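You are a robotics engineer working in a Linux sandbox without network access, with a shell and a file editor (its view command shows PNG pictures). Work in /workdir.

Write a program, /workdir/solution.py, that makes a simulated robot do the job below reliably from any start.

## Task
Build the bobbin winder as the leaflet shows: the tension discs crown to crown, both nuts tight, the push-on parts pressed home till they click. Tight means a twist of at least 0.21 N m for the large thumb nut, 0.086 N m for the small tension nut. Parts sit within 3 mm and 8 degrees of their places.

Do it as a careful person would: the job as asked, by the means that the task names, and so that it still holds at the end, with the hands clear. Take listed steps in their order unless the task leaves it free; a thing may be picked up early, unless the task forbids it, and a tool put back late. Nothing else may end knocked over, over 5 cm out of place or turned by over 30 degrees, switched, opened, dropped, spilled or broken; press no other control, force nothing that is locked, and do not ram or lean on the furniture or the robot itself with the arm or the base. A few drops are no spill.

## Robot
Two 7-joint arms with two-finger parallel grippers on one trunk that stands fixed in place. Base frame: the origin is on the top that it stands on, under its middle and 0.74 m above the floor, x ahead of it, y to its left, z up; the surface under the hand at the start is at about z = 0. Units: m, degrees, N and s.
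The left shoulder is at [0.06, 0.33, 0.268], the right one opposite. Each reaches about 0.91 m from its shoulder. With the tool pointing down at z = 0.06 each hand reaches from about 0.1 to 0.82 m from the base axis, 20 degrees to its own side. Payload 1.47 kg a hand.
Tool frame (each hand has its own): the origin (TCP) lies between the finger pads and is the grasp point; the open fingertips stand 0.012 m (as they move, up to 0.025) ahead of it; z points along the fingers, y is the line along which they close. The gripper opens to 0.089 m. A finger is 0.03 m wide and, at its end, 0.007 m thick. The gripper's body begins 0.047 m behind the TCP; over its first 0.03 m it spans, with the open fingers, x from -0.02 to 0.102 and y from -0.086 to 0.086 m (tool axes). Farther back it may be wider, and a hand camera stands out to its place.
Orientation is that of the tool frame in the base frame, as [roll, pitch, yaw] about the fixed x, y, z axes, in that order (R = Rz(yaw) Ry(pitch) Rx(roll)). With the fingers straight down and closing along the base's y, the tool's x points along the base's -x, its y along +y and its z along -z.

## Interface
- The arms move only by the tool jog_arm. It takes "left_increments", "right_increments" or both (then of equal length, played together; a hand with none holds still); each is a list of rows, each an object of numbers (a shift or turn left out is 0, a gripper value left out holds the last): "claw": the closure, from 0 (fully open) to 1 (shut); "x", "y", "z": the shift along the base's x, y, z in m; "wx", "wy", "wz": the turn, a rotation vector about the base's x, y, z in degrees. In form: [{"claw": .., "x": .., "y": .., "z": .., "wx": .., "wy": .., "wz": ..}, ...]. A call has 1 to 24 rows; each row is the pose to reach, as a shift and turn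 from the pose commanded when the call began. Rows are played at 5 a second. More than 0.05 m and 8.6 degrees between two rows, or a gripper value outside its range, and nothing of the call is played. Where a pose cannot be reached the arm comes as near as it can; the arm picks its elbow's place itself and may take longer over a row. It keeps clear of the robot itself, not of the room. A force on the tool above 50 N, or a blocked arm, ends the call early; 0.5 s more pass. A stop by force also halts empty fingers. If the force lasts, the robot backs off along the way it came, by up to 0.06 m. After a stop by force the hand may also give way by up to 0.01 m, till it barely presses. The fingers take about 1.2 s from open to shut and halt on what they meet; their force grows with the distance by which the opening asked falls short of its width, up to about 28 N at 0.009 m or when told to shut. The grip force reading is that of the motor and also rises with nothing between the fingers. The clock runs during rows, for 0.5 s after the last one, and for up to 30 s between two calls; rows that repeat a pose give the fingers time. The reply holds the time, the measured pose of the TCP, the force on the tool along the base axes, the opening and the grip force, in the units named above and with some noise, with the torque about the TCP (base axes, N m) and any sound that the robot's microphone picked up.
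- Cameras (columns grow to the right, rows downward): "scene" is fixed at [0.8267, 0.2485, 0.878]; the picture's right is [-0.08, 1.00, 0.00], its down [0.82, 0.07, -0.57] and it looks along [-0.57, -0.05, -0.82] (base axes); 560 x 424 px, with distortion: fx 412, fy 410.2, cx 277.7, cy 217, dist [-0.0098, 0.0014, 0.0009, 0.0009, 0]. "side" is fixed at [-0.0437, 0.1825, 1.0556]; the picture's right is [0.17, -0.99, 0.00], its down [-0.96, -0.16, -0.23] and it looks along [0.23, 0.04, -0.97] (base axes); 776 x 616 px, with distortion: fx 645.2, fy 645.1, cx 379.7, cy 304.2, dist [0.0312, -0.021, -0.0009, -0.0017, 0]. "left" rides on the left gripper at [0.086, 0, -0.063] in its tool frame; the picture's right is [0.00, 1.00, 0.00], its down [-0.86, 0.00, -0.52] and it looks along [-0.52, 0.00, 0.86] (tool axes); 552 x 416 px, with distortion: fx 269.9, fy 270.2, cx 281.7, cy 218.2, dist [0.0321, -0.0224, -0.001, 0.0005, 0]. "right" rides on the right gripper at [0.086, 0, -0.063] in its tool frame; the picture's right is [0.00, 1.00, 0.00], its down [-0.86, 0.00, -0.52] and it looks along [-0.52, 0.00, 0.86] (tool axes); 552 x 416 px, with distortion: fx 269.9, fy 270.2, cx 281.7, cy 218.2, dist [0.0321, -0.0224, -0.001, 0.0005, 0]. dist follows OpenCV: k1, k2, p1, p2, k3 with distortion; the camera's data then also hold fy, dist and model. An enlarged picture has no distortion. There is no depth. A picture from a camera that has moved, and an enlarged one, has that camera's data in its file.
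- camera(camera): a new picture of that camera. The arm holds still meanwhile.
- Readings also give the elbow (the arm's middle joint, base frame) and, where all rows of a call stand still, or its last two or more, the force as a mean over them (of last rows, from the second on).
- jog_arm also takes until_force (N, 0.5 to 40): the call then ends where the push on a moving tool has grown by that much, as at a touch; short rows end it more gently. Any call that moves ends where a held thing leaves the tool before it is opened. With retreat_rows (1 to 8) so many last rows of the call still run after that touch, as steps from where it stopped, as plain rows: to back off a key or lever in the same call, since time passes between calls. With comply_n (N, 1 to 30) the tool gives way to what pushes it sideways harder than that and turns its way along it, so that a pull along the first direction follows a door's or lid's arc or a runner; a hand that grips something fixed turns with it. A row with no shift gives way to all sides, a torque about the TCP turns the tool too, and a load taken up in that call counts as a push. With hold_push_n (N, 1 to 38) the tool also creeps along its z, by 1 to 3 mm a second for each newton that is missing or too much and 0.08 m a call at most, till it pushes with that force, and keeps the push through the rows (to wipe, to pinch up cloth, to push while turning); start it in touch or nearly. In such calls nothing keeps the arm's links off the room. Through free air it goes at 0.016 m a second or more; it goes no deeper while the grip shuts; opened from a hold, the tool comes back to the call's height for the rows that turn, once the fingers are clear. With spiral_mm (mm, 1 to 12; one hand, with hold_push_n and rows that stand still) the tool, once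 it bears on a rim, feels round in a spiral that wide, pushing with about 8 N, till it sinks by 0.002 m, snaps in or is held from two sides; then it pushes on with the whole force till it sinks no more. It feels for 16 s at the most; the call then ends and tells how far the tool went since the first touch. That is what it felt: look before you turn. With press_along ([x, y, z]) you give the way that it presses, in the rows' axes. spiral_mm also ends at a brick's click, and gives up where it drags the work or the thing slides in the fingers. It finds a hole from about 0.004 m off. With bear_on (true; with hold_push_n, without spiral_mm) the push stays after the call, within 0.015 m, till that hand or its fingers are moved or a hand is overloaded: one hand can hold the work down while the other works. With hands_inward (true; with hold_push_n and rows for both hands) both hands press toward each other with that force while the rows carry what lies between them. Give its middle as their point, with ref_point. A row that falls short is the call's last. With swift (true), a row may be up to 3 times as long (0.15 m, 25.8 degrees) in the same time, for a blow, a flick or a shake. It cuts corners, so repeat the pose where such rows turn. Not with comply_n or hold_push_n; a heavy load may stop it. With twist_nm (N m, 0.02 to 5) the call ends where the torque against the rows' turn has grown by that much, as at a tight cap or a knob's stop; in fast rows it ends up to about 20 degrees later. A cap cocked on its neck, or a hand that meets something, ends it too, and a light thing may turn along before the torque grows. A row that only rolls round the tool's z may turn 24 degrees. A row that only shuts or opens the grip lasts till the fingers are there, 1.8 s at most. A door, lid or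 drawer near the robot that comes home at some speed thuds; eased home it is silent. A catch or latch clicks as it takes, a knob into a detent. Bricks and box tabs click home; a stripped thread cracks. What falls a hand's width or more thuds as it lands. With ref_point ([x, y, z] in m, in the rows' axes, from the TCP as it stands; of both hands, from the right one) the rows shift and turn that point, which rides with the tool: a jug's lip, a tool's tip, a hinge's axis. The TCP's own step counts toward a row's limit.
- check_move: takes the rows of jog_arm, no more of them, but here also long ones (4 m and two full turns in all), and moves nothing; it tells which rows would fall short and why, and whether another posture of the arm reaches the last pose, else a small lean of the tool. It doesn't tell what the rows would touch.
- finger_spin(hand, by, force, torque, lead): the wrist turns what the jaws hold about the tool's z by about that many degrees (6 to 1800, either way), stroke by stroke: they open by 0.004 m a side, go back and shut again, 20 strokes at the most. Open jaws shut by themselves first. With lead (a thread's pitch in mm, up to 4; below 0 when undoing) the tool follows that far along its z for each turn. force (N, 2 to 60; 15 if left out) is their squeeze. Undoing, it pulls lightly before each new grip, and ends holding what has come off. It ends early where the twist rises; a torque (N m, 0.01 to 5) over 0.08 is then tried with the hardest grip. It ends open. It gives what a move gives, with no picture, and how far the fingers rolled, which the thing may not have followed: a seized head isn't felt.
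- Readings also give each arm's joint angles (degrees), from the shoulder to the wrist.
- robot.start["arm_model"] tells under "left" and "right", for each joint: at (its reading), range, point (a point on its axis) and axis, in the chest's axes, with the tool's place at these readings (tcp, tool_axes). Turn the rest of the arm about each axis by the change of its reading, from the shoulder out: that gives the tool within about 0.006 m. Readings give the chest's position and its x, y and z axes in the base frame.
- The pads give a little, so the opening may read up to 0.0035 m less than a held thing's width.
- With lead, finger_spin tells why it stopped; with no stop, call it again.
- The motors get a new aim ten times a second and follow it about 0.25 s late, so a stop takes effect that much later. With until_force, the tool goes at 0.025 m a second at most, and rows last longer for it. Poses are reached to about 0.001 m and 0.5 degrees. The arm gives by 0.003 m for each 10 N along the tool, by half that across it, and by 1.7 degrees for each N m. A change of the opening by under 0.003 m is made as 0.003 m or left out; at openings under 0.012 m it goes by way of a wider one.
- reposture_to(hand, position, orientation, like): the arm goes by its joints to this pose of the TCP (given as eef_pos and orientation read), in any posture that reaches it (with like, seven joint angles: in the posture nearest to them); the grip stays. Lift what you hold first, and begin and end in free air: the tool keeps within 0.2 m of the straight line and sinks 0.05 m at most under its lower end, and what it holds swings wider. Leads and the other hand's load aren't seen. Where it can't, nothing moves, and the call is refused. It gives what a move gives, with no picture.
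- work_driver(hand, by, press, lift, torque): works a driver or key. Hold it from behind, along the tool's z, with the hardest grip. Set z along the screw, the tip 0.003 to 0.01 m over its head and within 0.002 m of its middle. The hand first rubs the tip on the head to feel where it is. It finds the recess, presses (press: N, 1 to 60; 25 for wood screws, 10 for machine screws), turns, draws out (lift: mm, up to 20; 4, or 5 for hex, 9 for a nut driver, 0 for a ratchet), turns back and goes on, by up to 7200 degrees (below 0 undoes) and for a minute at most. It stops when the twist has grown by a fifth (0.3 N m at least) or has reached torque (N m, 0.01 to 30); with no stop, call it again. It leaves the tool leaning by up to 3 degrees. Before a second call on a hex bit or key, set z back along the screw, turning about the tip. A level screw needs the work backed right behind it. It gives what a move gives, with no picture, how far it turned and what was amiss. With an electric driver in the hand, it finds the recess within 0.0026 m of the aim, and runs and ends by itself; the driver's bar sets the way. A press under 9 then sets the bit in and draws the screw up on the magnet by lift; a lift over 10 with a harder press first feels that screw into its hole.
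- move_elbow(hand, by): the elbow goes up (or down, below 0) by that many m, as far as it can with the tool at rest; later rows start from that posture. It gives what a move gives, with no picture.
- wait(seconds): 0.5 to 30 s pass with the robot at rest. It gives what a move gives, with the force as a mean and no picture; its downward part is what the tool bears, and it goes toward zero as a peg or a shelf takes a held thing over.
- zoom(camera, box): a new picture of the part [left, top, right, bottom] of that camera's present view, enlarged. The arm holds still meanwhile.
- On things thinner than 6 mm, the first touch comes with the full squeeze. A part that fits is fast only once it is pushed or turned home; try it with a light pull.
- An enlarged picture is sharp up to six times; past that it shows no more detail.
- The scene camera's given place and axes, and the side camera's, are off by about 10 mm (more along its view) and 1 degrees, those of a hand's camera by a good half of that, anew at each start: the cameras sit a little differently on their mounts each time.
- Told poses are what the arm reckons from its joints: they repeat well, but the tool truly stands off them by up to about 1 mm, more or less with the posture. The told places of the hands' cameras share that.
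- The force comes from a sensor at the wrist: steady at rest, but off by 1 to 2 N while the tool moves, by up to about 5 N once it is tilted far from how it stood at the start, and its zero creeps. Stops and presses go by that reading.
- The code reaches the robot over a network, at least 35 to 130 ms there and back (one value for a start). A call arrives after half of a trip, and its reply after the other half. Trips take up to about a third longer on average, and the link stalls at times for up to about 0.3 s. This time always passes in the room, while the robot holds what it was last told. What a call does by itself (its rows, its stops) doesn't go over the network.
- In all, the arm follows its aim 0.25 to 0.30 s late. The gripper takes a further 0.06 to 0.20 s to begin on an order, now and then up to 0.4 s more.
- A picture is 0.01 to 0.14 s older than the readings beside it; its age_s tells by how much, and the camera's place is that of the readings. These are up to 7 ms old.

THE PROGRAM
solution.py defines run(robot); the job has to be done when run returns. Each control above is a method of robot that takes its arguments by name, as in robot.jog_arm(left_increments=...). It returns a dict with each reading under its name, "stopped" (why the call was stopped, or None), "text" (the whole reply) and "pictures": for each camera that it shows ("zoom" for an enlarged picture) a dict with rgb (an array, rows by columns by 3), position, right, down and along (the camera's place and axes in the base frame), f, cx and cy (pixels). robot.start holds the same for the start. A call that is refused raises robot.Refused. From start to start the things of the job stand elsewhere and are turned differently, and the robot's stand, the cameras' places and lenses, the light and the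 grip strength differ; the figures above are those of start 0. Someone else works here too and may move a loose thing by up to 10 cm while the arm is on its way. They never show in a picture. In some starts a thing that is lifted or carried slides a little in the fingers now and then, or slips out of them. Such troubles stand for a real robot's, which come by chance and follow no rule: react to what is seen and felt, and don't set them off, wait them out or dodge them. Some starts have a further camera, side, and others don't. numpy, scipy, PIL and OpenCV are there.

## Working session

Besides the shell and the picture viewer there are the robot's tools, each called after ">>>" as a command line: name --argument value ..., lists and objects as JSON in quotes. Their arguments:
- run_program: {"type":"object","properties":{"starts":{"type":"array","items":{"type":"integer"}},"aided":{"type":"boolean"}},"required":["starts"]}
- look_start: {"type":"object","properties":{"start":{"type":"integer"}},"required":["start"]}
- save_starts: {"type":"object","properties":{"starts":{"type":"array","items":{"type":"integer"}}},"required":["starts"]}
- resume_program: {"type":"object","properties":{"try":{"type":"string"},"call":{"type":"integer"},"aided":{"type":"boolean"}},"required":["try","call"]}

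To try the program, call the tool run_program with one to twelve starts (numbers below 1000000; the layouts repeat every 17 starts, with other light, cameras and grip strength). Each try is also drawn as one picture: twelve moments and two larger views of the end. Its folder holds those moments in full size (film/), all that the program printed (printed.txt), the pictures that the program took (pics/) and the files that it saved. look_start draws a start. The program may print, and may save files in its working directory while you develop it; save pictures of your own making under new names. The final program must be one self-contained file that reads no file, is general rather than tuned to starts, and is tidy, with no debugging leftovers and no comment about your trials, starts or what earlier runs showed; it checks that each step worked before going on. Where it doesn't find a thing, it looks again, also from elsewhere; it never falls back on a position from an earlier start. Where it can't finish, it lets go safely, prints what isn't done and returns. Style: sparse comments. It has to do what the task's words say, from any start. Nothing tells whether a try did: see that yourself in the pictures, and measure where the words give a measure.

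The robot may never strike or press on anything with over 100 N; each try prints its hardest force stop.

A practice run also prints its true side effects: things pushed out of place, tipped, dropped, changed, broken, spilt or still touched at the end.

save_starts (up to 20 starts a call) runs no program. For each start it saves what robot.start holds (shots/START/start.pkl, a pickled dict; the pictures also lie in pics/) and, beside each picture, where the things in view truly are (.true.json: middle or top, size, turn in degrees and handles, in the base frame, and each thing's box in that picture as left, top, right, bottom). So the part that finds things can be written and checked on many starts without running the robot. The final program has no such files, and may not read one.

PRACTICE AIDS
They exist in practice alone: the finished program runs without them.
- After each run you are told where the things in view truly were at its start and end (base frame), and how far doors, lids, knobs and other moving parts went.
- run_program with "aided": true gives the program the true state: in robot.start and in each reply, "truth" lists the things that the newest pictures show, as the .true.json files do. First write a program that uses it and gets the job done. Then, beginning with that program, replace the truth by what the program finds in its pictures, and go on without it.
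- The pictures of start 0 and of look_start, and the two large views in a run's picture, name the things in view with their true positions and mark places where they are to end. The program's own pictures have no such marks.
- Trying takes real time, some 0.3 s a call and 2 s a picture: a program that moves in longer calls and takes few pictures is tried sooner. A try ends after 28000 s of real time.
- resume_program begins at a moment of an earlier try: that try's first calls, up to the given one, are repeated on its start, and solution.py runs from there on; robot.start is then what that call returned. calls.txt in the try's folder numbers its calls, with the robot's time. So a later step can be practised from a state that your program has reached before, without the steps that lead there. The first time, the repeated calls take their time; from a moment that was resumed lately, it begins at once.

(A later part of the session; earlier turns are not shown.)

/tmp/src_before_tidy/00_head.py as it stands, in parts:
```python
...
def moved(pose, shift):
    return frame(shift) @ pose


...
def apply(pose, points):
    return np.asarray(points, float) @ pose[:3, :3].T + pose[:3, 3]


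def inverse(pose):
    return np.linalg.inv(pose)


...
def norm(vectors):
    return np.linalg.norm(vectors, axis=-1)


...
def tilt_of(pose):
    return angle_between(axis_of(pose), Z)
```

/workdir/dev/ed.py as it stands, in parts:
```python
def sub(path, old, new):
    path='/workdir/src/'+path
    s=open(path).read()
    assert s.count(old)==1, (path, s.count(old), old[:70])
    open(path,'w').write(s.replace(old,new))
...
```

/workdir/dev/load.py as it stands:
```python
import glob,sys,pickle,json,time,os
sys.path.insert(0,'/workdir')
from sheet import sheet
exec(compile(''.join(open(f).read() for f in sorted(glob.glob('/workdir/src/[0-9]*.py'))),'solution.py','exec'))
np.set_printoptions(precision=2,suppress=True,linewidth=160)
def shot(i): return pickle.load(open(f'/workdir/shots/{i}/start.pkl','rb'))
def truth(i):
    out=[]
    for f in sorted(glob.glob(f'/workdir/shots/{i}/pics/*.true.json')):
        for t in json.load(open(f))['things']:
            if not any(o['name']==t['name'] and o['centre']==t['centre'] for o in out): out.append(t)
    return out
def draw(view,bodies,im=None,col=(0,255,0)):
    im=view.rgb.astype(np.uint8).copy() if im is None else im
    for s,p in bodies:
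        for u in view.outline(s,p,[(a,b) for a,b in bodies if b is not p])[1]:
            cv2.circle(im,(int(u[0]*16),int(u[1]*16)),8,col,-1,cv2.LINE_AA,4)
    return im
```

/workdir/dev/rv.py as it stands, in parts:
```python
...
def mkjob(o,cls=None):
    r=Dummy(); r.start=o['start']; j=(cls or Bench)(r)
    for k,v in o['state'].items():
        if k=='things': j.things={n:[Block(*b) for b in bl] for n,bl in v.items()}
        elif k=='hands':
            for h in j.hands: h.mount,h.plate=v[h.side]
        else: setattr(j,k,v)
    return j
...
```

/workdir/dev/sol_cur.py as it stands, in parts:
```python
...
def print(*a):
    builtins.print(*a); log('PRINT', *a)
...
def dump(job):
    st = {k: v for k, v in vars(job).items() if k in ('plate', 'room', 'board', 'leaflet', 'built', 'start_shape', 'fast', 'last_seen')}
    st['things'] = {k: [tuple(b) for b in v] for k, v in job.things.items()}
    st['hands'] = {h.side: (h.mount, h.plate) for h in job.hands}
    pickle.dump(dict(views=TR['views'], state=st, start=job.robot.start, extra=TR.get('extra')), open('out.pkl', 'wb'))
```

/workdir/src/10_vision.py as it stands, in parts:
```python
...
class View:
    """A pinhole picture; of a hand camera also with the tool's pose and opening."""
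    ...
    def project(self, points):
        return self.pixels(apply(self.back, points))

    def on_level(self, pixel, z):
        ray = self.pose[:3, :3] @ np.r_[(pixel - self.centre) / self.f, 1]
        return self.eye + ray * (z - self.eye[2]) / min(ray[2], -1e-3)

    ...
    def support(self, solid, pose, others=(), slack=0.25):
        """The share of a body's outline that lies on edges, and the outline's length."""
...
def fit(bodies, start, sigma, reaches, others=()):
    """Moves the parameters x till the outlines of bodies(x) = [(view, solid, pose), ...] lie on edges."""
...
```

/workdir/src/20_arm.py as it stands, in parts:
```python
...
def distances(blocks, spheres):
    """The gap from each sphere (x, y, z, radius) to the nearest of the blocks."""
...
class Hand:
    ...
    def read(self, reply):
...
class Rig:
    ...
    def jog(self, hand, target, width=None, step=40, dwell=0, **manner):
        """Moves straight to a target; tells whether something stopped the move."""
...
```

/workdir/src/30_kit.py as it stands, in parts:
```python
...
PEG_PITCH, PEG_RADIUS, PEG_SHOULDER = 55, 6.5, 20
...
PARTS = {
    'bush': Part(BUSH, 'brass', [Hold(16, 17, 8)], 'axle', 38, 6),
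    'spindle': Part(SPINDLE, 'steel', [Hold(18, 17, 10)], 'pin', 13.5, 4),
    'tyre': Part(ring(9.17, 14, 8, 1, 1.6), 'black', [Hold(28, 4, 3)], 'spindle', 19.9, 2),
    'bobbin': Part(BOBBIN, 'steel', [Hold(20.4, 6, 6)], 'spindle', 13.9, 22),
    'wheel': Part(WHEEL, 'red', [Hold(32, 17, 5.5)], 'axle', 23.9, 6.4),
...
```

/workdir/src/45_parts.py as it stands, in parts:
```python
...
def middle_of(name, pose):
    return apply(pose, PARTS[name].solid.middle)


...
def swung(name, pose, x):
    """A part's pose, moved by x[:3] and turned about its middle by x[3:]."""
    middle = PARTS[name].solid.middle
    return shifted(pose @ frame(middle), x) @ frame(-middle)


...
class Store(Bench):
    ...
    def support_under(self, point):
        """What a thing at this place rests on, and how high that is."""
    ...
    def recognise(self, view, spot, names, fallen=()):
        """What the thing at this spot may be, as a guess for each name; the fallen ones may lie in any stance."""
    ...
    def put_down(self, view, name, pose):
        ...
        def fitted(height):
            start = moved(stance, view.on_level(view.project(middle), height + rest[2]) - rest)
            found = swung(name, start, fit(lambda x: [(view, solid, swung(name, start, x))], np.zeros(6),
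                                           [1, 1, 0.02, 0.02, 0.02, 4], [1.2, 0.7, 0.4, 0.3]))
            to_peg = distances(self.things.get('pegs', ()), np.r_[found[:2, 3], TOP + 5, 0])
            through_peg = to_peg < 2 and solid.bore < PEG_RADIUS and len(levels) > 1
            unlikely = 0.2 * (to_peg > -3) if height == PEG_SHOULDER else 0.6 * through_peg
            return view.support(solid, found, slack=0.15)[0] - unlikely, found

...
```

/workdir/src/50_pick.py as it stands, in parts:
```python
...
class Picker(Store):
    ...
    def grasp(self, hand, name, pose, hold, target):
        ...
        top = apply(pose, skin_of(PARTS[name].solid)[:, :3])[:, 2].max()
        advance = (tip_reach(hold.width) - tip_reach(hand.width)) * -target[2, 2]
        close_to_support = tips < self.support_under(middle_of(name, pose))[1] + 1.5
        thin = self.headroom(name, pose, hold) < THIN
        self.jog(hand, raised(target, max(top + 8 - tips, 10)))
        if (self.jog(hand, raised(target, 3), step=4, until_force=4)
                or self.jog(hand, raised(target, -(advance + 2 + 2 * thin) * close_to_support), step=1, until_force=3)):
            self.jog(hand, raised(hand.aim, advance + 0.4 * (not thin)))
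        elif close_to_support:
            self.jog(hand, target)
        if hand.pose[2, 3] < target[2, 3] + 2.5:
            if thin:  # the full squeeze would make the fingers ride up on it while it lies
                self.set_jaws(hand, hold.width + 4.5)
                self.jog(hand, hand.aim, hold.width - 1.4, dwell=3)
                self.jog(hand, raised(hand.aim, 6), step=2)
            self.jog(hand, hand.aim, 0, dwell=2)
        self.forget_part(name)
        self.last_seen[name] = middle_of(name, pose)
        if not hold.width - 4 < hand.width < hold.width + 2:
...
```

```bash
cd /workdir; awk '/===== bush/{f=1} /===== spindle/{f=0} f' runs/057_start96/log.txt | grep -v "seen .* \[\]" | grep -v "reposture\|wait\|check_move" | cut -c1-260 | head -16; echo; awk '/===== spring/{f=1} /===== small nut/{f=0} f' runs/057_start101/log.txt | grep -v "seen .* \[\]" | grep -v "reposture\|wait\|check_move" | cut -c1-200 | head -44
```

```text
===== bush 126.8 23.753357768
  [130.5] jog_arm left_increments:2r:claw=0.70 -> [197.3 449.9 253.2] w26.7 F [ 0.2 -0.2 -0.5]   | 
  view 59 left at [310. 419.  12.] 48.730000000000004
   seen [310. 419.  12.] [('bush', 80, np.float64(0.83), 0, [308.2, 417.0, 12.1])]
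PICK bush left cost 4.2 lean 0 off [-1.75 -2.45 -0.  ] [0. 0. 0.] grip [-0.    0.   34.29]
  view 60 left at [308. 417.  12.] 48.730000000000004
   seen [308. 417.  12.] [('bush', 79, np.float64(0.82), 0, [308.3, 416.9, 12.1])]
PICK bush left cost 3.9 lean 0 off [ 0.15 -0.1  -0.  ] [-0. -0.  0.] grip [-0.    0.   34.29]
  [137.7] jog_arm left_increments:2r:x=0.15 y=-0.10 z=-44.70 wx=-0.00 wy=-0.00 -> [308.5 417.   58.5] w26.7 F [ 0.1  0.2 -0.4]   | 
  [139.6] jog_arm left_increments:6r:z=-20.30 until_force:4 -> [308.1 416.8  37.3] w26.7 F [ 0.2  0.1 -0.5]   | 
  [140.8] jog_arm left_increments:3r:z=-3.00 until_force:3 -> [308.3 416.9  35.1] w26.7 F [ 0.2 -0.4 -0.6]   | 
  [142.5] jog_arm left_increments:3r:claw=1.00 -> [308.4 417.   35.1] w0.0 F [ 0.1 -0.4 -0.5]   | 
PRINT Mishap: the fingers missed the bush.
MISHAP 142.5 the fingers missed the bush
  [144.1] jog_arm left_increments:2r:claw=0.70 -> [308.4 417.   35. ] w26.7 F [ 0.2 -0.4 -0.7]   | 
  [145.2] jog_arm left_increments:2r:z=68.00 -> [307.7 416.7 102.9] w26.7 F [ 0.2 -0.5 -0.7]   | 

===== spring 761.8 66.004743938
  [767.8] jog_arm left_increments:2r:claw=0.73 -> [272.9 152.2 110.1] w23.6 F [ 0.1  0.  -0.5]   | 
  view 107 left at [163. -33.  19.] 37.620000000000005
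   seen [163. -33.  19.] [('spring', 68, np.float64(0.82), 0, [162.6, -33.7, 19.1])]
PICK spring left cost 5.6 lean 0 off [-0.2  -1.13 -0.  ] [ 0. -0.  0.] grip [-9.    0.   28.23]
  [772.1] jog_arm left_increments:2r:x=-0.20 y=-1.13 z=-48.80 wx=0.00 -> [159.  -41.6  59.5] w23.6 F [ 0.   0.  -0.2]   | 
  [773.7] jog_arm left_increments:5r:z=-16.20 until_force:4 -> [159.4 -41.7  43. ] w23.6 F [-0.3  0.2 -0.5]   | 
  [774.9] jog_arm left_increments:3r:z=-3.00 until_force:3 -> [159.4 -41.5  39.8] w23.6 F [-0.2 -0.1 -0.3]   | 
  [776.9] jog_arm left_increments:3r:claw=1.00 -> [159.5 -41.6  39.8] w12.4 F [-0.3  0.1 -0.4]   | 
  view 108 left at [163. -34.  19.] 36.2
GRIP spring rest [ 0.14 -0.03  0.02 -0.    0.15 -0.  ] 0.62
  [779.1] jog_arm left_increments:2r:z=6.00 -> [159.5 -41.9  46.2] w12.4 F [-0.1  0.3 -0.6]   | 
  [780.1] jog_arm left_increments:2r:z=62.00 -> [159.3 -41.  108.2] w12.4 F [ 0.   0.1 -0.5]   | 
  view 109 left at [270. 153.  94.] 36.2
   likely [-0.    0.08  8.39  0.03  0.02 -0.  ] 0.57 free [-3.4  -0.15  2.56 -0.04 -1.72 -0.  ] 0.69
GRIP spring  [-0.    0.08  8.39  0.03  0.02 -0.  ] 0.57
  view 110 left at [270. 152.  93.] 36.2
   likely [-0.    0.02 -0.87  0.02 -0.02 -0.01] 0.44 free [ -7.01   0.02  -1.17   0.1  -13.41   0.08] 0.78
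GRIP spring  [ -7.01   0.02  -1.17   0.1  -13.41   0.08] 0.78
  view 111 left at [270. 152.  93.] 36.2
   likely [ 0.    0.01  0.06  0.   -0.02  0.04] 0.75 free [-1.55 -0.03  2.65  0.07  1.06  0.14] 0.85
GRIP spring  [ 0.    0.01  0.06  0.   -0.02  0.04] 0.75
  view 112 left at [269. 152.  52.] 34
HOME spring [ 0.01 -0.01] 0.91 74
  [794.8] jog_arm left_increments:5r:x=-0.48 z=-22.24 wx=0.01 wy=0.02 until_force:6 -> [260.8 151.5 102. ] w12.0 F [ 0.  -0.1 -0.4]   | 
   ease h 32.16 off [-0.    0.07] F [0. 0. 0.] drift [0. 0.] rot [ 0.05 -0.06  0.12] w 12.0 
  [795.8] jog_arm left_increments:2r:x=-0.03 y=0.02 z=-2.00 -> [260.5 151.3  99.7] w12.0 F [ 0.1  0.1 -0.3]   | 
   ease h 29.86 off [ 0.35 -0.  ] F [0.1 0.2 0.1] drift [-0.03  0.02] rot [ 0.05 -0.06  0.12] w 12.0 
  [796.8] jog_arm left_increments:2r:x=0.12 y=0.16 z=-2.00 wx=0.00 wy=0.00 wz=-0.00 -> [260.6 152.5  98.4] w12.0 F [ 0.2  0.2 -0.2]   | 
   ease h 28.56 off [-0.57 -0.78] F [0.2 0.3 0.2] drift [0.11 0.17] rot [ 0.05 -0.06  0.12] w 12.0 
  [797.8] jog_arm left_increments:2r:x=0.08 y=-0.43 z=-2.00 wx=0.00 wy=0.00 wz=-0.00 -> [260.8 151.8  95.9] w12.0 F [ 0.   0.3 -0.3]   | 
   ease h 26.06 off [-0.21 -0.14] F [0.  0.4 0.1] drift [ 0.21 -0.27] rot [ 0.05 -0.06  0.12] w 12.0 
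  [798.8] jog_arm left_increments:2r:x=-0.01 y=-0.09 z=-2.00 wx=-0.00 wy=-0.00 wz=0.00 -> [260.8 151.2  93.7] w12.0 F [ 0.   0.1 -0.6]   | 
   ease h 23.86 off [0.21 0.28] F [ 0.   0.2 -0.2] drift [ 0.18 -0.34] rot [ 0.05 -0.06  0.12] w 12.0 
  [799.7] jog_arm left_increments:2r:x=-0.01 y=0.19 z=-2.00 wx=-0.00 wy=-0.00 wz=0.00 -> [261.  151.4  91.7] w12.0 F [ 0.2  0.1 -0.2]   | 
   ease h 21.86 off [-0.07  0.28] F [0.2 0.2 0.2] drift [ 0.16 -0.15] rot [ 0.05 -0.06  0.12] w 12.0 
  [801.2] jog_arm left_increments:5r:x=-0.10 y=0.10 z=-18.86 until_force:4 -> [261.2 151.5  88.5] w12.0 F [-0.2  0.3 -0.4]  stopped in row 3 (left hand): the force on the tool changed by as much as wa
   ease h 18.66 off [-0.28  0.35] F [-0.2  0.4  0. ] drift [ 0.06 -0.05] rot [ 0.05 -0.06  0.12] w 12.0 
  [802.1] jog_arm left_increments:2r:x=-0.33 y=0.15 z=-2.00 -> [261.5 151.2  88.4] w12.0 F [-1.6  1.3  5.3]   | 
   ease h 18.56 off [-0.28  0.78] F [-1.6  1.4  5.7] drift [-0.19  0.03] rot [ 0.05 -0.06  0.12] w 12.0 stuck
  [803.1] jog_arm left_increments:2r:x=-2.05 y=1.61 z=-1.50 wx=0.16 wy=0.21 wz=-3.02 -> [261.1 152.   88.6] w12.0 F [ 1.6 -1.2  5. ]   | 
   ease h 18.79 off [-0.29  0.44] F [ 1.6 -1.1  5.4] drift [-0.76  0.37] rot [-0.04 -0.26 -3.16] w 12.0 stuck
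  [804.1] jog_arm left_increments:2r:x=0.06 y=-1.00 z=-1.53 wx=0.02 wy=-0.02 wz=6.00 -> [260.7 151.2  87.9] w12.0 F [-1.4  1.9 11.2]   | 
   ease h 18.11 off [-0.09  0.07] F [-1.4  2.  11.6] drift [-0.83  0.29] rot [-0.02 -0.36  2.84] w 12.0 
```

```bash
cd /workdir; cat dev/mkthin.py; echo ------; cat dev/evthin.py; echo ------; cat dev/cmpthin.py; echo -----; cat dev/rv.py; ls -la /tmp/*.pkl dev/data | head -30
```

```text
from rv import *
cases=[]
THINS=('tyre','washer','lower disc','upper disc','felt','stopper')
for d in sorted(glob.glob('/workdir/runs/0*_start*')):
    r=int(d.split('/')[-1][:3])
    if r not in (45,47,48,49,50,51,53) or not os.path.exists(d+'/out.pkl'): continue
    o=pickle.load(open(d+'/out.pkl','rb')); first={}
    st=dict(state=o['state'],start={k:v for k,v in o['start'].items() if k!='pictures'})
    for i,e in enumerate(o['views']):
        if e['span']>90 or e['fn'] not in ('inspect','scan'): continue
        near=[t for t in e['truth'] if norm(1000*np.array(t['centre'])[:2]-e['point'][:2])<12 and tname(t) in THINS]
        if len(near)!=1: continue
        t=near[0]; c=1000*np.array(t['centre']); name=tname(t)
        if any(norm(c[:2]-(o['state']['plate']@p)[:2,3])<6 for p in e['built'].values()): continue
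        if any(u is not t and norm(1000*np.array(u['centre'])[:2]-c[:2])<8 for u in e['truth']): continue
        fallen=not(abs(c[2]-20-PARTS[name].solid.height/2)<1 and min(t['tilt'],180-t['tilt'])<3)
        cases.append(dict(id=(d.split('/')[-1],i),st=st,e={k:e[k] for k in ('pic','tool','width','side','point','fn','built')},name=name,c=c,tilt=t['tilt'],fallen=fallen))
print(len(cases), sum(c['fallen'] for c in cases))
pickle.dump(cases,open('/tmp/thin.pkl','wb'))
------
from rv import *
cases=pickle.load(open('/tmp/thin.pkl','rb')); k=int(sys.argv[1]); out=[]; jobs={}
for c in cases[k::2]:
    j=jobs.setdefault(c['id'][0],None) or mkjob(c['st'],Job); jobs[c['id'][0]]=j; e=c['e']; name=c['name']
    j.built=dict(e['built']); j.last_seen={name:c['c']} if c['fallen'] else {}
    v=View(e['pic'],c['st']['state']['hands'][e['side']][0],e['tool'],e['width'])
    g=j.recognise(v,e['point'],[name],[name] if c['fallen'] else []).get(name)
    fold=lambda t:min(t,180-t)
    res=None if g is None else (apply(g.pose,PARTS[name].solid.height/2*Z)-c['c'],fold(tilt_of(g.pose))-fold(c['tilt']),g.score)
    out.append((c['id'],name,e['fn'],c['fallen'],round(fold(c['tilt'])),round(angle_between(v.eye-c['c'],Z)),res))
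pickle.dump(out,open(f'/tmp/thin_{sys.argv[2]}_{k}.pkl','wb'))
------
import pickle,sys,numpy as np,collections
for tag in sys.argv[1:]:
    rows=sum((pickle.load(open(f'/tmp/thin_{tag}_{k}.pkl','rb')) for k in (0,1)),[]); T=collections.defaultdict(lambda:[0,0,0])
    for id,name,fn,fallen,tilt,view,res in rows:
        key=('peg' if not fallen else 'flat' if tilt<4 else 'tilted', fn if fn=='scan' else 'steep' if view<20 else 'slant')
        T[key][0 if res is None else 2 if np.linalg.norm(res[0])<3 and abs(res[1])<7 else 1]+=1
    print(tag,'(none, wrong, right)',' '.join(f'{k[0]}/{k[1]}:{v}' for k,v in sorted(T.items())))
-----
from load import *
import glob
class Dummy:
    class Refused(Exception): pass
def loadrun(r):
    d=sorted(glob.glob(f'/workdir/runs/{int(r):03d}_*'))[0]
    o=pickle.load(open(d+'/out.pkl','rb')); o['dir']=d
    return o
def mkview(o,i,final=True):
    e=o['views'][i]
    return View(e['pic'],o['state']['hands'][e['side']][0] if final else e['mount'],e['tool'],e['width'])
def mkjob(o,cls=None):
    r=Dummy(); r.start=o['start']; j=(cls or Bench)(r)
    for k,v in o['state'].items():
        if k=='things': j.things={n:[Block(*b) for b in bl] for n,bl in v.items()}
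        elif k=='hands':
            for h in j.hands: h.mount,h.plate=v[h.side]
        else: setattr(j,k,v)
    return j
def loadrun2(r,s):
    d=f'/workdir/runs/{int(r):03d}_start{s}'; o=pickle.load(open(d+'/out.pkl','rb')); o['dir']=d; return o
SURVEY={s:(9 if s in (0,2,4,8) else 7 if s==3 else 10) for s in range(17)}
NAMES={'axle bush':'bush','drive wheel':'wheel','flat washer':'washer','bobbin spindle':'spindle','steel bobbin':'bobbin','tension disc':'disc','tension spring':'spring','felt pad':'felt','mint thread spool':'spool','large thumb nut':'large nut','crank knob':'knob','rubber tyre':'tyre','small tension nut':'small nut','guide post':'guide post','spool pin':'spool pin','spool stopper':'stopper'}
def tname(t):
    n=NAMES.get(t['name'],t['name'])
    return n if n!='disc' else 'lower disc' if t['tilt']<90 else 'upper disc'
def truths(o,upto=None):
    T={}
    for e in o['views'][:upto]:
        for t in e['truth']: T[tname(t)]=t
    return T
import re
def job_at(r,s,i):
    """The job as it stood at view i of a run."""
    o=loadrun2(r,s); j=mkjob(o,Job); e=o['views'][i]
    j.built=dict(e['built']); j.sightings=[{n:Guess(50,1,p)} for n,p in e['loose'].items()]
    for line in open(o['dir']+'/log.txt'):
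        if line.startswith(f'  view {i} '): break
        m=re.search(r'reposture_to hand:(\w+) like:(\[.*?\])',line)
        if m: j.hands[m[1]=='right'].joints=np.radians(eval(m[2]))
    for k,h in enumerate(j.hands):
        if 'joints' in e: h.joints=e['joints'][k]
        h.pose=h.aim=h.tools(h.joints[None])[0]
    h=j.busy=j.hands[e['side']=='right']; h.width=e['width']
    if e['held']: h.held,h.held_width=e['held'],e['width']; j.set_grip(h,e['grip'])
    j.sort_out()
    return o,j,h
-rw-r--r-- 1 agent agent 608938462 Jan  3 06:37 /tmp/thin.pkl
-rw-r--r-- 1 agent agent     54583 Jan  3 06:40 /tmp/thin_n0.65_0.pkl
-rw-r--r-- 1 agent agent     56372 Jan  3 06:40 /tmp/thin_n0.65_1.pkl
-rw-r--r-- 1 agent agent     54583 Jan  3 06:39 /tmp/thin_n0.75_0.pkl
-rw-r--r-- 1 agent agent     56372 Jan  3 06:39 /tmp/thin_n0.75_1.pkl
-rw-r--r-- 1 agent agent     54583 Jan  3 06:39 /tmp/thin_n0.85_0.pkl
-rw-r--r-- 1 agent agent     56372 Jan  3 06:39 /tmp/thin_n0.85_1.pkl
-rw-r--r-- 1 agent agent     54583 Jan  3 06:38 /tmp/thin_n1_0.pkl
-rw-r--r-- 1 agent agent     56372 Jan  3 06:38 /tmp/thin_n1_1.pkl
-rw-r--r-- 1 agent agent     54583 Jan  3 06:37 /tmp/thin_old_0.pkl
-rw-r--r-- 1 agent agent     56372 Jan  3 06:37 /tmp/thin_old_1.pkl
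-rw-r--r-- 1 agent agent     54583 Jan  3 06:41 /tmp/thin_p_0.pkl
-rw-r--r-- 1 agent agent     56372 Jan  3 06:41 /tmp/thin_p_1.pkl

dev/data:
total 591124
drwxr-xr-x 2 agent agent     4096 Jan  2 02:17 .
drwxr-xr-x 3 agent agent     4096 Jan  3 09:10 ..
-rw-r--r-- 1 agent agent 27762906 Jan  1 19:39 0.pkl
-rw-r--r-- 1 agent agent 28456558 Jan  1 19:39 1.pkl
-rw-r--r-- 1 agent agent 37474111 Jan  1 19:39 10.pkl
-rw-r--r-- 1 agent agent 34699539 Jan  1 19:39 11.pkl
-rw-r--r-- 1 agent agent 36780467 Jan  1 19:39 12.pkl
-rw-r--r-- 1 agent agent 41636164 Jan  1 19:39 13.pkl
-rw-r--r-- 1 agent agent 30537490 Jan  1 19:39 14.pkl
-rw-r--r-- 1 agent agent 32618597 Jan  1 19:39 15.pkl
-rw-r--r-- 1 agent agent 32618433 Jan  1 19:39 16.pkl
-rw-r--r-- 1 agent agent 27069262 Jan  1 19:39 2.pkl
-rw-r--r-- 1 agent agent 38861412 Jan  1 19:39 3.pkl
-rw-r--r-- 1 agent agent 31924920 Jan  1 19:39 4.pkl
```

```bash
cd /workdir/dev; cat > mkpeg.py <<'EOF'
from rv import *
cases=[]
for d in sorted(glob.glob('/workdir/runs/0*_start*')):
    r=int(d.split('/')[-1][:3])
    if r not in (44,52,54,57) or not os.path.exists(d+'/out.pkl'): continue
    o=pickle.load(open(d+'/out.pkl','rb'))
    st=dict(state=o['state'],start={k:v for k,v in o['start'].items() if k!='pictures'})
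    for name in ('tyre','washer','lower disc','upper disc','felt','stopper','spring'):
        k=next((i for i,e in enumerate(o['views']) if e['held']==name),None)
        if k is None: continue
        pose=o['views'][k]['tool']@o['views'][k]['grip']; c=apply(pose,PARTS[name].solid.height/2*Z)
        if (abs(apply(inverse(o['state']['board']),c))[:2]>80).any(): continue
        for i,e in enumerate(o['views'][:k]):
            if e['span']>90 or e['fn'] not in ('inspect','scan') or norm(c[:2]-e['point'][:2])>12: continue
            cases.append(dict(id=(d.split('/')[-1],i),st=st,e={k:e[k] for k in ('pic','tool','width','side','point','fn','built')},name=name,c=c,tilt=tilt_of(pose),fallen=False))
        if name=='stopper': print(d[-11:], apply(inverse(o['state']['plate']),c).round(1), (inverse(o['state']['plate'])@o['state']['board'])[:2,3].round(1), round(tilt_of(pose)))
print(len(cases)); pickle.dump(cases,open('/tmp/peg.pkl','wb'))
EOF
cat > evpeg.py <<'EOF'
from rv import *
import load
k=int(sys.argv[1]); out=[]; jobs={}
src=open('/workdir/src/45_parts.py').read()
for fn in ('/tmp/peg.pkl','/tmp/thin.pkl'):
  for c in pickle.load(open(fn,'rb'))[k::2]:
    j=jobs.setdefault(c['id'][0],None) or mkjob(c['st'],Job); jobs[c['id'][0]]=j; e=c['e']; name=c['name']
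    if j.support_under(c['c'])[0]!='board' or min(c['tilt'],180-c['tilt'])>4: continue
    j.built=dict(e['built']); j.last_seen={name:c['c']} if c['fallen'] else {}
    v=View(e['pic'],c['st']['state']['hands'][e['side']][0],e['tool'],e['width']); solid=PARTS[name].solid
    g=j.recognise(v,e['point'],[name],[name] if c['fallen'] else []).get(name)
    if g is None or abs(g.pose[2,2])<0.9: continue
    middle=middle_of(name,g.pose); stance=np.eye(4) if g.pose[2,2]>0.9 else min(solid.stances,key=lambda s:abs(tilt_of(s)-180)); rest=middle_of(name,stance); res=[]
    for height in (12,20):
        start=moved(stance,v.on_level(v.project(middle),height+rest[2])-rest)
        found=swung(name,start,fit(lambda x:[(v,solid,swung(name,start,x))],np.zeros(6),[1,1,.02,.02,.02,4],[1.2,.7,.4,.3]))
        res+=[v.support(solid,found,slack=0.15)[0],float(distances(j.things['pegs'],np.r_[found[:2,3],17,0]))]
    out.append((c['id'],name,e['fn'],c['c'][2]-solid.height/2>16,*res))
pickle.dump(out,open(f'/tmp/pegres_{k}.pkl','wb'))
EOF
export OMP_NUM_THREADS=1; python3 mkpeg.py; (python3 evpeg.py 0 & python3 evpeg.py 1; wait); python3 - <<'EOF'
import pickle,collections,numpy as np
rows=sum((pickle.load(open(f'/tmp/pegres_{k}.pkl','rb')) for k in (0,1)),[])
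G=collections.defaultdict(list)
for id,name,fn,peg,s0,d0,s1,d1 in rows: G[name,fn,bool(peg)].append((s1-s0,d0,d1))
for k,v in sorted(G.items()):
    v=np.array(v); print(k,len(v),'peg-flat support pct 0/10/50/90/100',np.percentile(v[:,0],[0,10,50,90,100]).round(2),'flat thru',(v[:,1]<2).sum(),'peg ok',(v[:,2]<-3).sum())
EOF
```

```text
044_start63 [255.1  76.8   6.5] [245.  20.] 0
044_start64 [300.1  75.4  14.6] [244.7  20.3] 0
044_start65 [280.1  68.9   7.4] [244.6  20.2] 0
044_start66 [277.1  73.6   6.3] [244.9  19.5] 0
044_start67 [249.5  76.7   7.1] [244.6  19.3] 0
044_start68 [263.   70.    6.7] [245.8  18.9] 0
044_start70 [237.   76.5   6.6] [245.  20.] 0
044_start71 [239.   62.5   7.8] [244.6  21.4] 0
044_start74 [283.9  69.6  10.6] [245.2  19. ] 20
052_start79 [253.7  69.7   6.1] [244.9  19.8] 0
052_start80 [256.7  77.8   6.5] [244.8  30.7] 0
052_start81 [299.7  75.1  14.4] [244.9  20.8] 0
052_start82 [280.8  71.4   6.3] [244.8  21.8] 0
052_start83 [277.4  73.8   6.8] [244.3  20. ] 0
052_start84 [250.9  76.9   6.4] [245.   19.8] 0
052_start85 [262.4  69.9   6.6] [245.   20.6] 0
052_start87 [237.7  77.1   6.4] [244.6  20.7] 0
052_start88 [238.8  61.3   6.6] [245.1  20.2] 0
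052_start89 [299.8  74.2  14.9] [244.2  20.5] 0
052_start91 [282.9  70.2  10.7] [244.6  19.6] 20
054_start75 [264.6  81.    6.6] [245.   20.2] 0
054_start92 [264.2  81.7   6.4] [244.7  20. ] 0
57_start101 [247.6  79.2   6.3] [245.   19.6] 0
057_start95 [278.2  79.5   6.5] [244.5  19.9] 0
057_start96 [254.4  67.4   6.1] [244.7  19.4] 0
388
('felt', 'inspect', True) 30 peg-flat support pct 0/10/50/90/100 [0.34 0.4  0.46 0.51 0.55] flat thru 29 peg ok 29
('felt', 'scan', True) 48 peg-flat support pct 0/10/50/90/100 [0.13 0.17 0.28 0.35 0.38] flat thru 47 peg ok 47
('lower disc', 'inspect', False) 12 peg-flat support pct 0/10/50/90/100 [-0.55 -0.55 -0.51 -0.43 -0.42] flat thru 0 peg ok 0
('lower disc', 'inspect', True) 59 peg-flat support pct 0/10/50/90/100 [0.28 0.36 0.5  0.59 0.64] flat thru 59 peg ok 58
('lower disc', 'scan', False) 7 peg-flat support pct 0/10/50/90/100 [-0.37 -0.37 -0.32 -0.26 -0.26] flat thru 0 peg ok 0
('lower disc', 'scan', True) 61 peg-flat support pct 0/10/50/90/100 [0.03 0.06 0.16 0.24 0.27] flat thru 60 peg ok 60
('spring', 'inspect', False) 25 peg-flat support pct 0/10/50/90/100 [-0.4  -0.28 -0.2  -0.1   0.01] flat thru 0 peg ok 0
('spring', 'scan', False) 22 peg-flat support pct 0/10/50/90/100 [-0.23 -0.21 -0.13 -0.06 -0.01] flat thru 0 peg ok 0
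('stopper', 'inspect', False) 30 peg-flat support pct 0/10/50/90/100 [-0.59 -0.54 -0.43 -0.36 -0.33] flat thru 10 peg ok 5
('stopper', 'inspect', True) 3 peg-flat support pct 0/10/50/90/100 [0.32 0.34 0.39 0.45 0.46] flat thru 3 peg ok 3
('stopper', 'scan', False) 21 peg-flat support pct 0/10/50/90/100 [-0.22 -0.2  -0.17 -0.14 -0.1 ] flat thru 6 peg ok 3
('stopper', 'scan', True) 3 peg-flat support pct 0/10/50/90/100 [0.1  0.11 0.12 0.22 0.25] flat thru 3 peg ok 3
('tyre', 'inspect', False) 2 peg-flat support pct 0/10/50/90/100 [-0.58 -0.58 -0.57 -0.56 -0.56] flat thru 0 peg ok 0
('tyre', 'inspect', True) 38 peg-flat support pct 0/10/50/90/100 [0.43 0.46 0.51 0.57 0.59] flat thru 37 peg ok 37
('tyre', 'scan', False) 1 peg-flat support pct 0/10/50/90/100 [-0.25 -0.25 -0.25 -0.25 -0.25] flat thru 0 peg ok 0
('tyre', 'scan', True) 47 peg-flat support pct 0/10/50/90/100 [0.27 0.3  0.33 0.36 0.38] flat thru 46 peg ok 46
('upper disc', 'inspect', False) 2 peg-flat support pct 0/10/50/90/100 [-0.6  -0.59 -0.57 -0.55 -0.54] flat thru 0 peg ok 0
('upper disc', 'inspect', True) 42 peg-flat support pct 0/10/50/90/100 [0.23 0.48 0.6  0.67 0.7 ] flat thru 41 peg ok 41
('upper disc', 'scan', False) 1 peg-flat support pct 0/10/50/90/100 [-0.21 -0.21 -0.21 -0.21 -0.21] flat thru 0 peg ok 0
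('upper disc', 'scan', True) 51 peg-flat support pct 0/10/50/90/100 [0.03 0.13 0.18 0.25 0.41] flat thru 49 peg ok 50
('washer', 'inspect', False) 3 peg-flat support pct 0/10/50/90/100 [-0.44 -0.42 -0.32 -0.24 -0.22] flat thru 0 peg ok 0
('washer', 'inspect', True) 91 peg-flat support pct 0/10/50/90/100 [-0.02  0.18  0.34  0.49  0.54] flat thru 91 peg ok 89
('washer', 'scan', False) 3 peg-flat support pct 0/10/50/90/100 [-0.25 -0.23 -0.14 -0.12 -0.11] flat thru 0 peg ok 0
('washer', 'scan', True) 60 peg-flat support pct 0/10/50/90/100 [-0.22 -0.13 -0.01  0.07  0.12] flat thru 59 peg ok 59
```

```bash
cd /workdir; cat > /tmp/e.py <<'EOF'
from ed import *
sub('45_parts.py', """            through_peg = to_peg < 2 and solid.bore < PEG_RADIUS and len(levels) > 1
            unlikely = 0.2 * (to_peg > -3) if height == PEG_SHOULDER else 0.6 * through_peg
""", """            unlikely = 0.2 * (to_peg > -3) if height == PEG_SHOULDER else 0.25 * (to_peg < 2 and name == 'washer')
""")
sub('50_pick.py', """        elif close_to_support:
            self.jog(hand, target)
""", """        elif close_to_support and hand.pose[2, 3] < target[2, 3]:
            self.jog(hand, target)
""")
EOF
cd dev; PYTHONPATH=. python3 /tmp/e.py; cd ..; grep -n "PEG_RADIUS\|\.bore" src/*.py | cut -c1-150; ./build.sh dev/trace.py; cd dev; export OMP_NUM_THREADS=1; (python3 evthin.py 0 q & python3 evthin.py 1 q; wait); python3 cmpthin.py old p q; sed 's#/tmp/thin.pkl#/tmp/peg.pkl#' evthin.py > evthin2.py; (python3 evthin2.py 0 r & python3 evthin2.py 1 r; wait); python3 cmpthin.py r; python3 - <<'EOF'
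import pickle,numpy as np
for k in (0,1):
    for id,name,fn,fallen,tilt,view,res in pickle.load(open(f'/tmp/thin_r_{k}.pkl','rb')):
        if fn=='inspect' and (res is None or np.linalg.norm(res[0])>=3 or abs(res[1])>=7): print(id,name,tilt,view,res and (res[0].round(1),round(res[1])))
EOF
cd ..
```

```text
src/10_vision.py:21:        (self.radius, self.height), self.bore = self.outline.max(0), self.outline[:, 0].min()
src/30_kit.py:7:PEG_PITCH, PEG_RADIUS, PEG_SHOULDER = 55, 6.5, 20
src/40_find.py:183:        self.things['pegs'] = [cylinder(self.board @ frame((u * PEG_PITCH, v * PEG_PITCH, 0)), PEG_RADIUS, 11)
src/50_pick.py:302:        wide_bore = PARTS[name].solid.bore > 6  # the tips' short edge would wedge in it
src/60_job.py:197:        width = solid.bore + min(solid.bore + 2, solid.radius - 2) if solid.bore else 0
2351 solution.py
old (none, wrong, right) flat/scan:[3, 5, 246] flat/slant:[0, 2, 133] flat/steep:[0, 40, 41] peg/scan:[0, 17, 123] peg/slant:[0, 0, 75] peg/steep:[0, 16, 24] tilted/scan:[2, 40, 12] tilted/slant:[14, 34, 39] tilted/steep:[1, 8, 5]
p (none, wrong, right) flat/scan:[3, 2, 249] flat/slant:[0, 1, 134] flat/steep:[0, 0, 81] peg/scan:[0, 0, 140] peg/slant:[0, 0, 75] peg/steep:[0, 0, 40] tilted/scan:[2, 40, 12] tilted/slant:[14, 34, 39] tilted/steep:[1, 9, 4]
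q (none, wrong, right) flat/scan:[3, 2, 249] flat/slant:[0, 1, 134] flat/steep:[0, 0, 81] peg/scan:[0, 0, 140] peg/slant:[0, 0, 75] peg/steep:[0, 0, 40] tilted/scan:[2, 40, 12] tilted/slant:[14, 34, 39] tilted/steep:[1, 9, 4]
r (none, wrong, right) peg/scan:[1, 2, 176] peg/slant:[0, 4, 194] peg/steep:[0, 0, 11]
('057_start101', 176) stopper 0 31 (array([-3.5, -0.2, -0. ]), 0)
('052_start80', 114) spring 0 29 (array([-0.8, -3.5, -0. ]), 0)
('057_start101', 175) stopper 0 28 (array([-4., -0., -0.]), 0)
('057_start101', 177) stopper 0 31 (array([-3.6, -0.1, -0. ]), 0)
```

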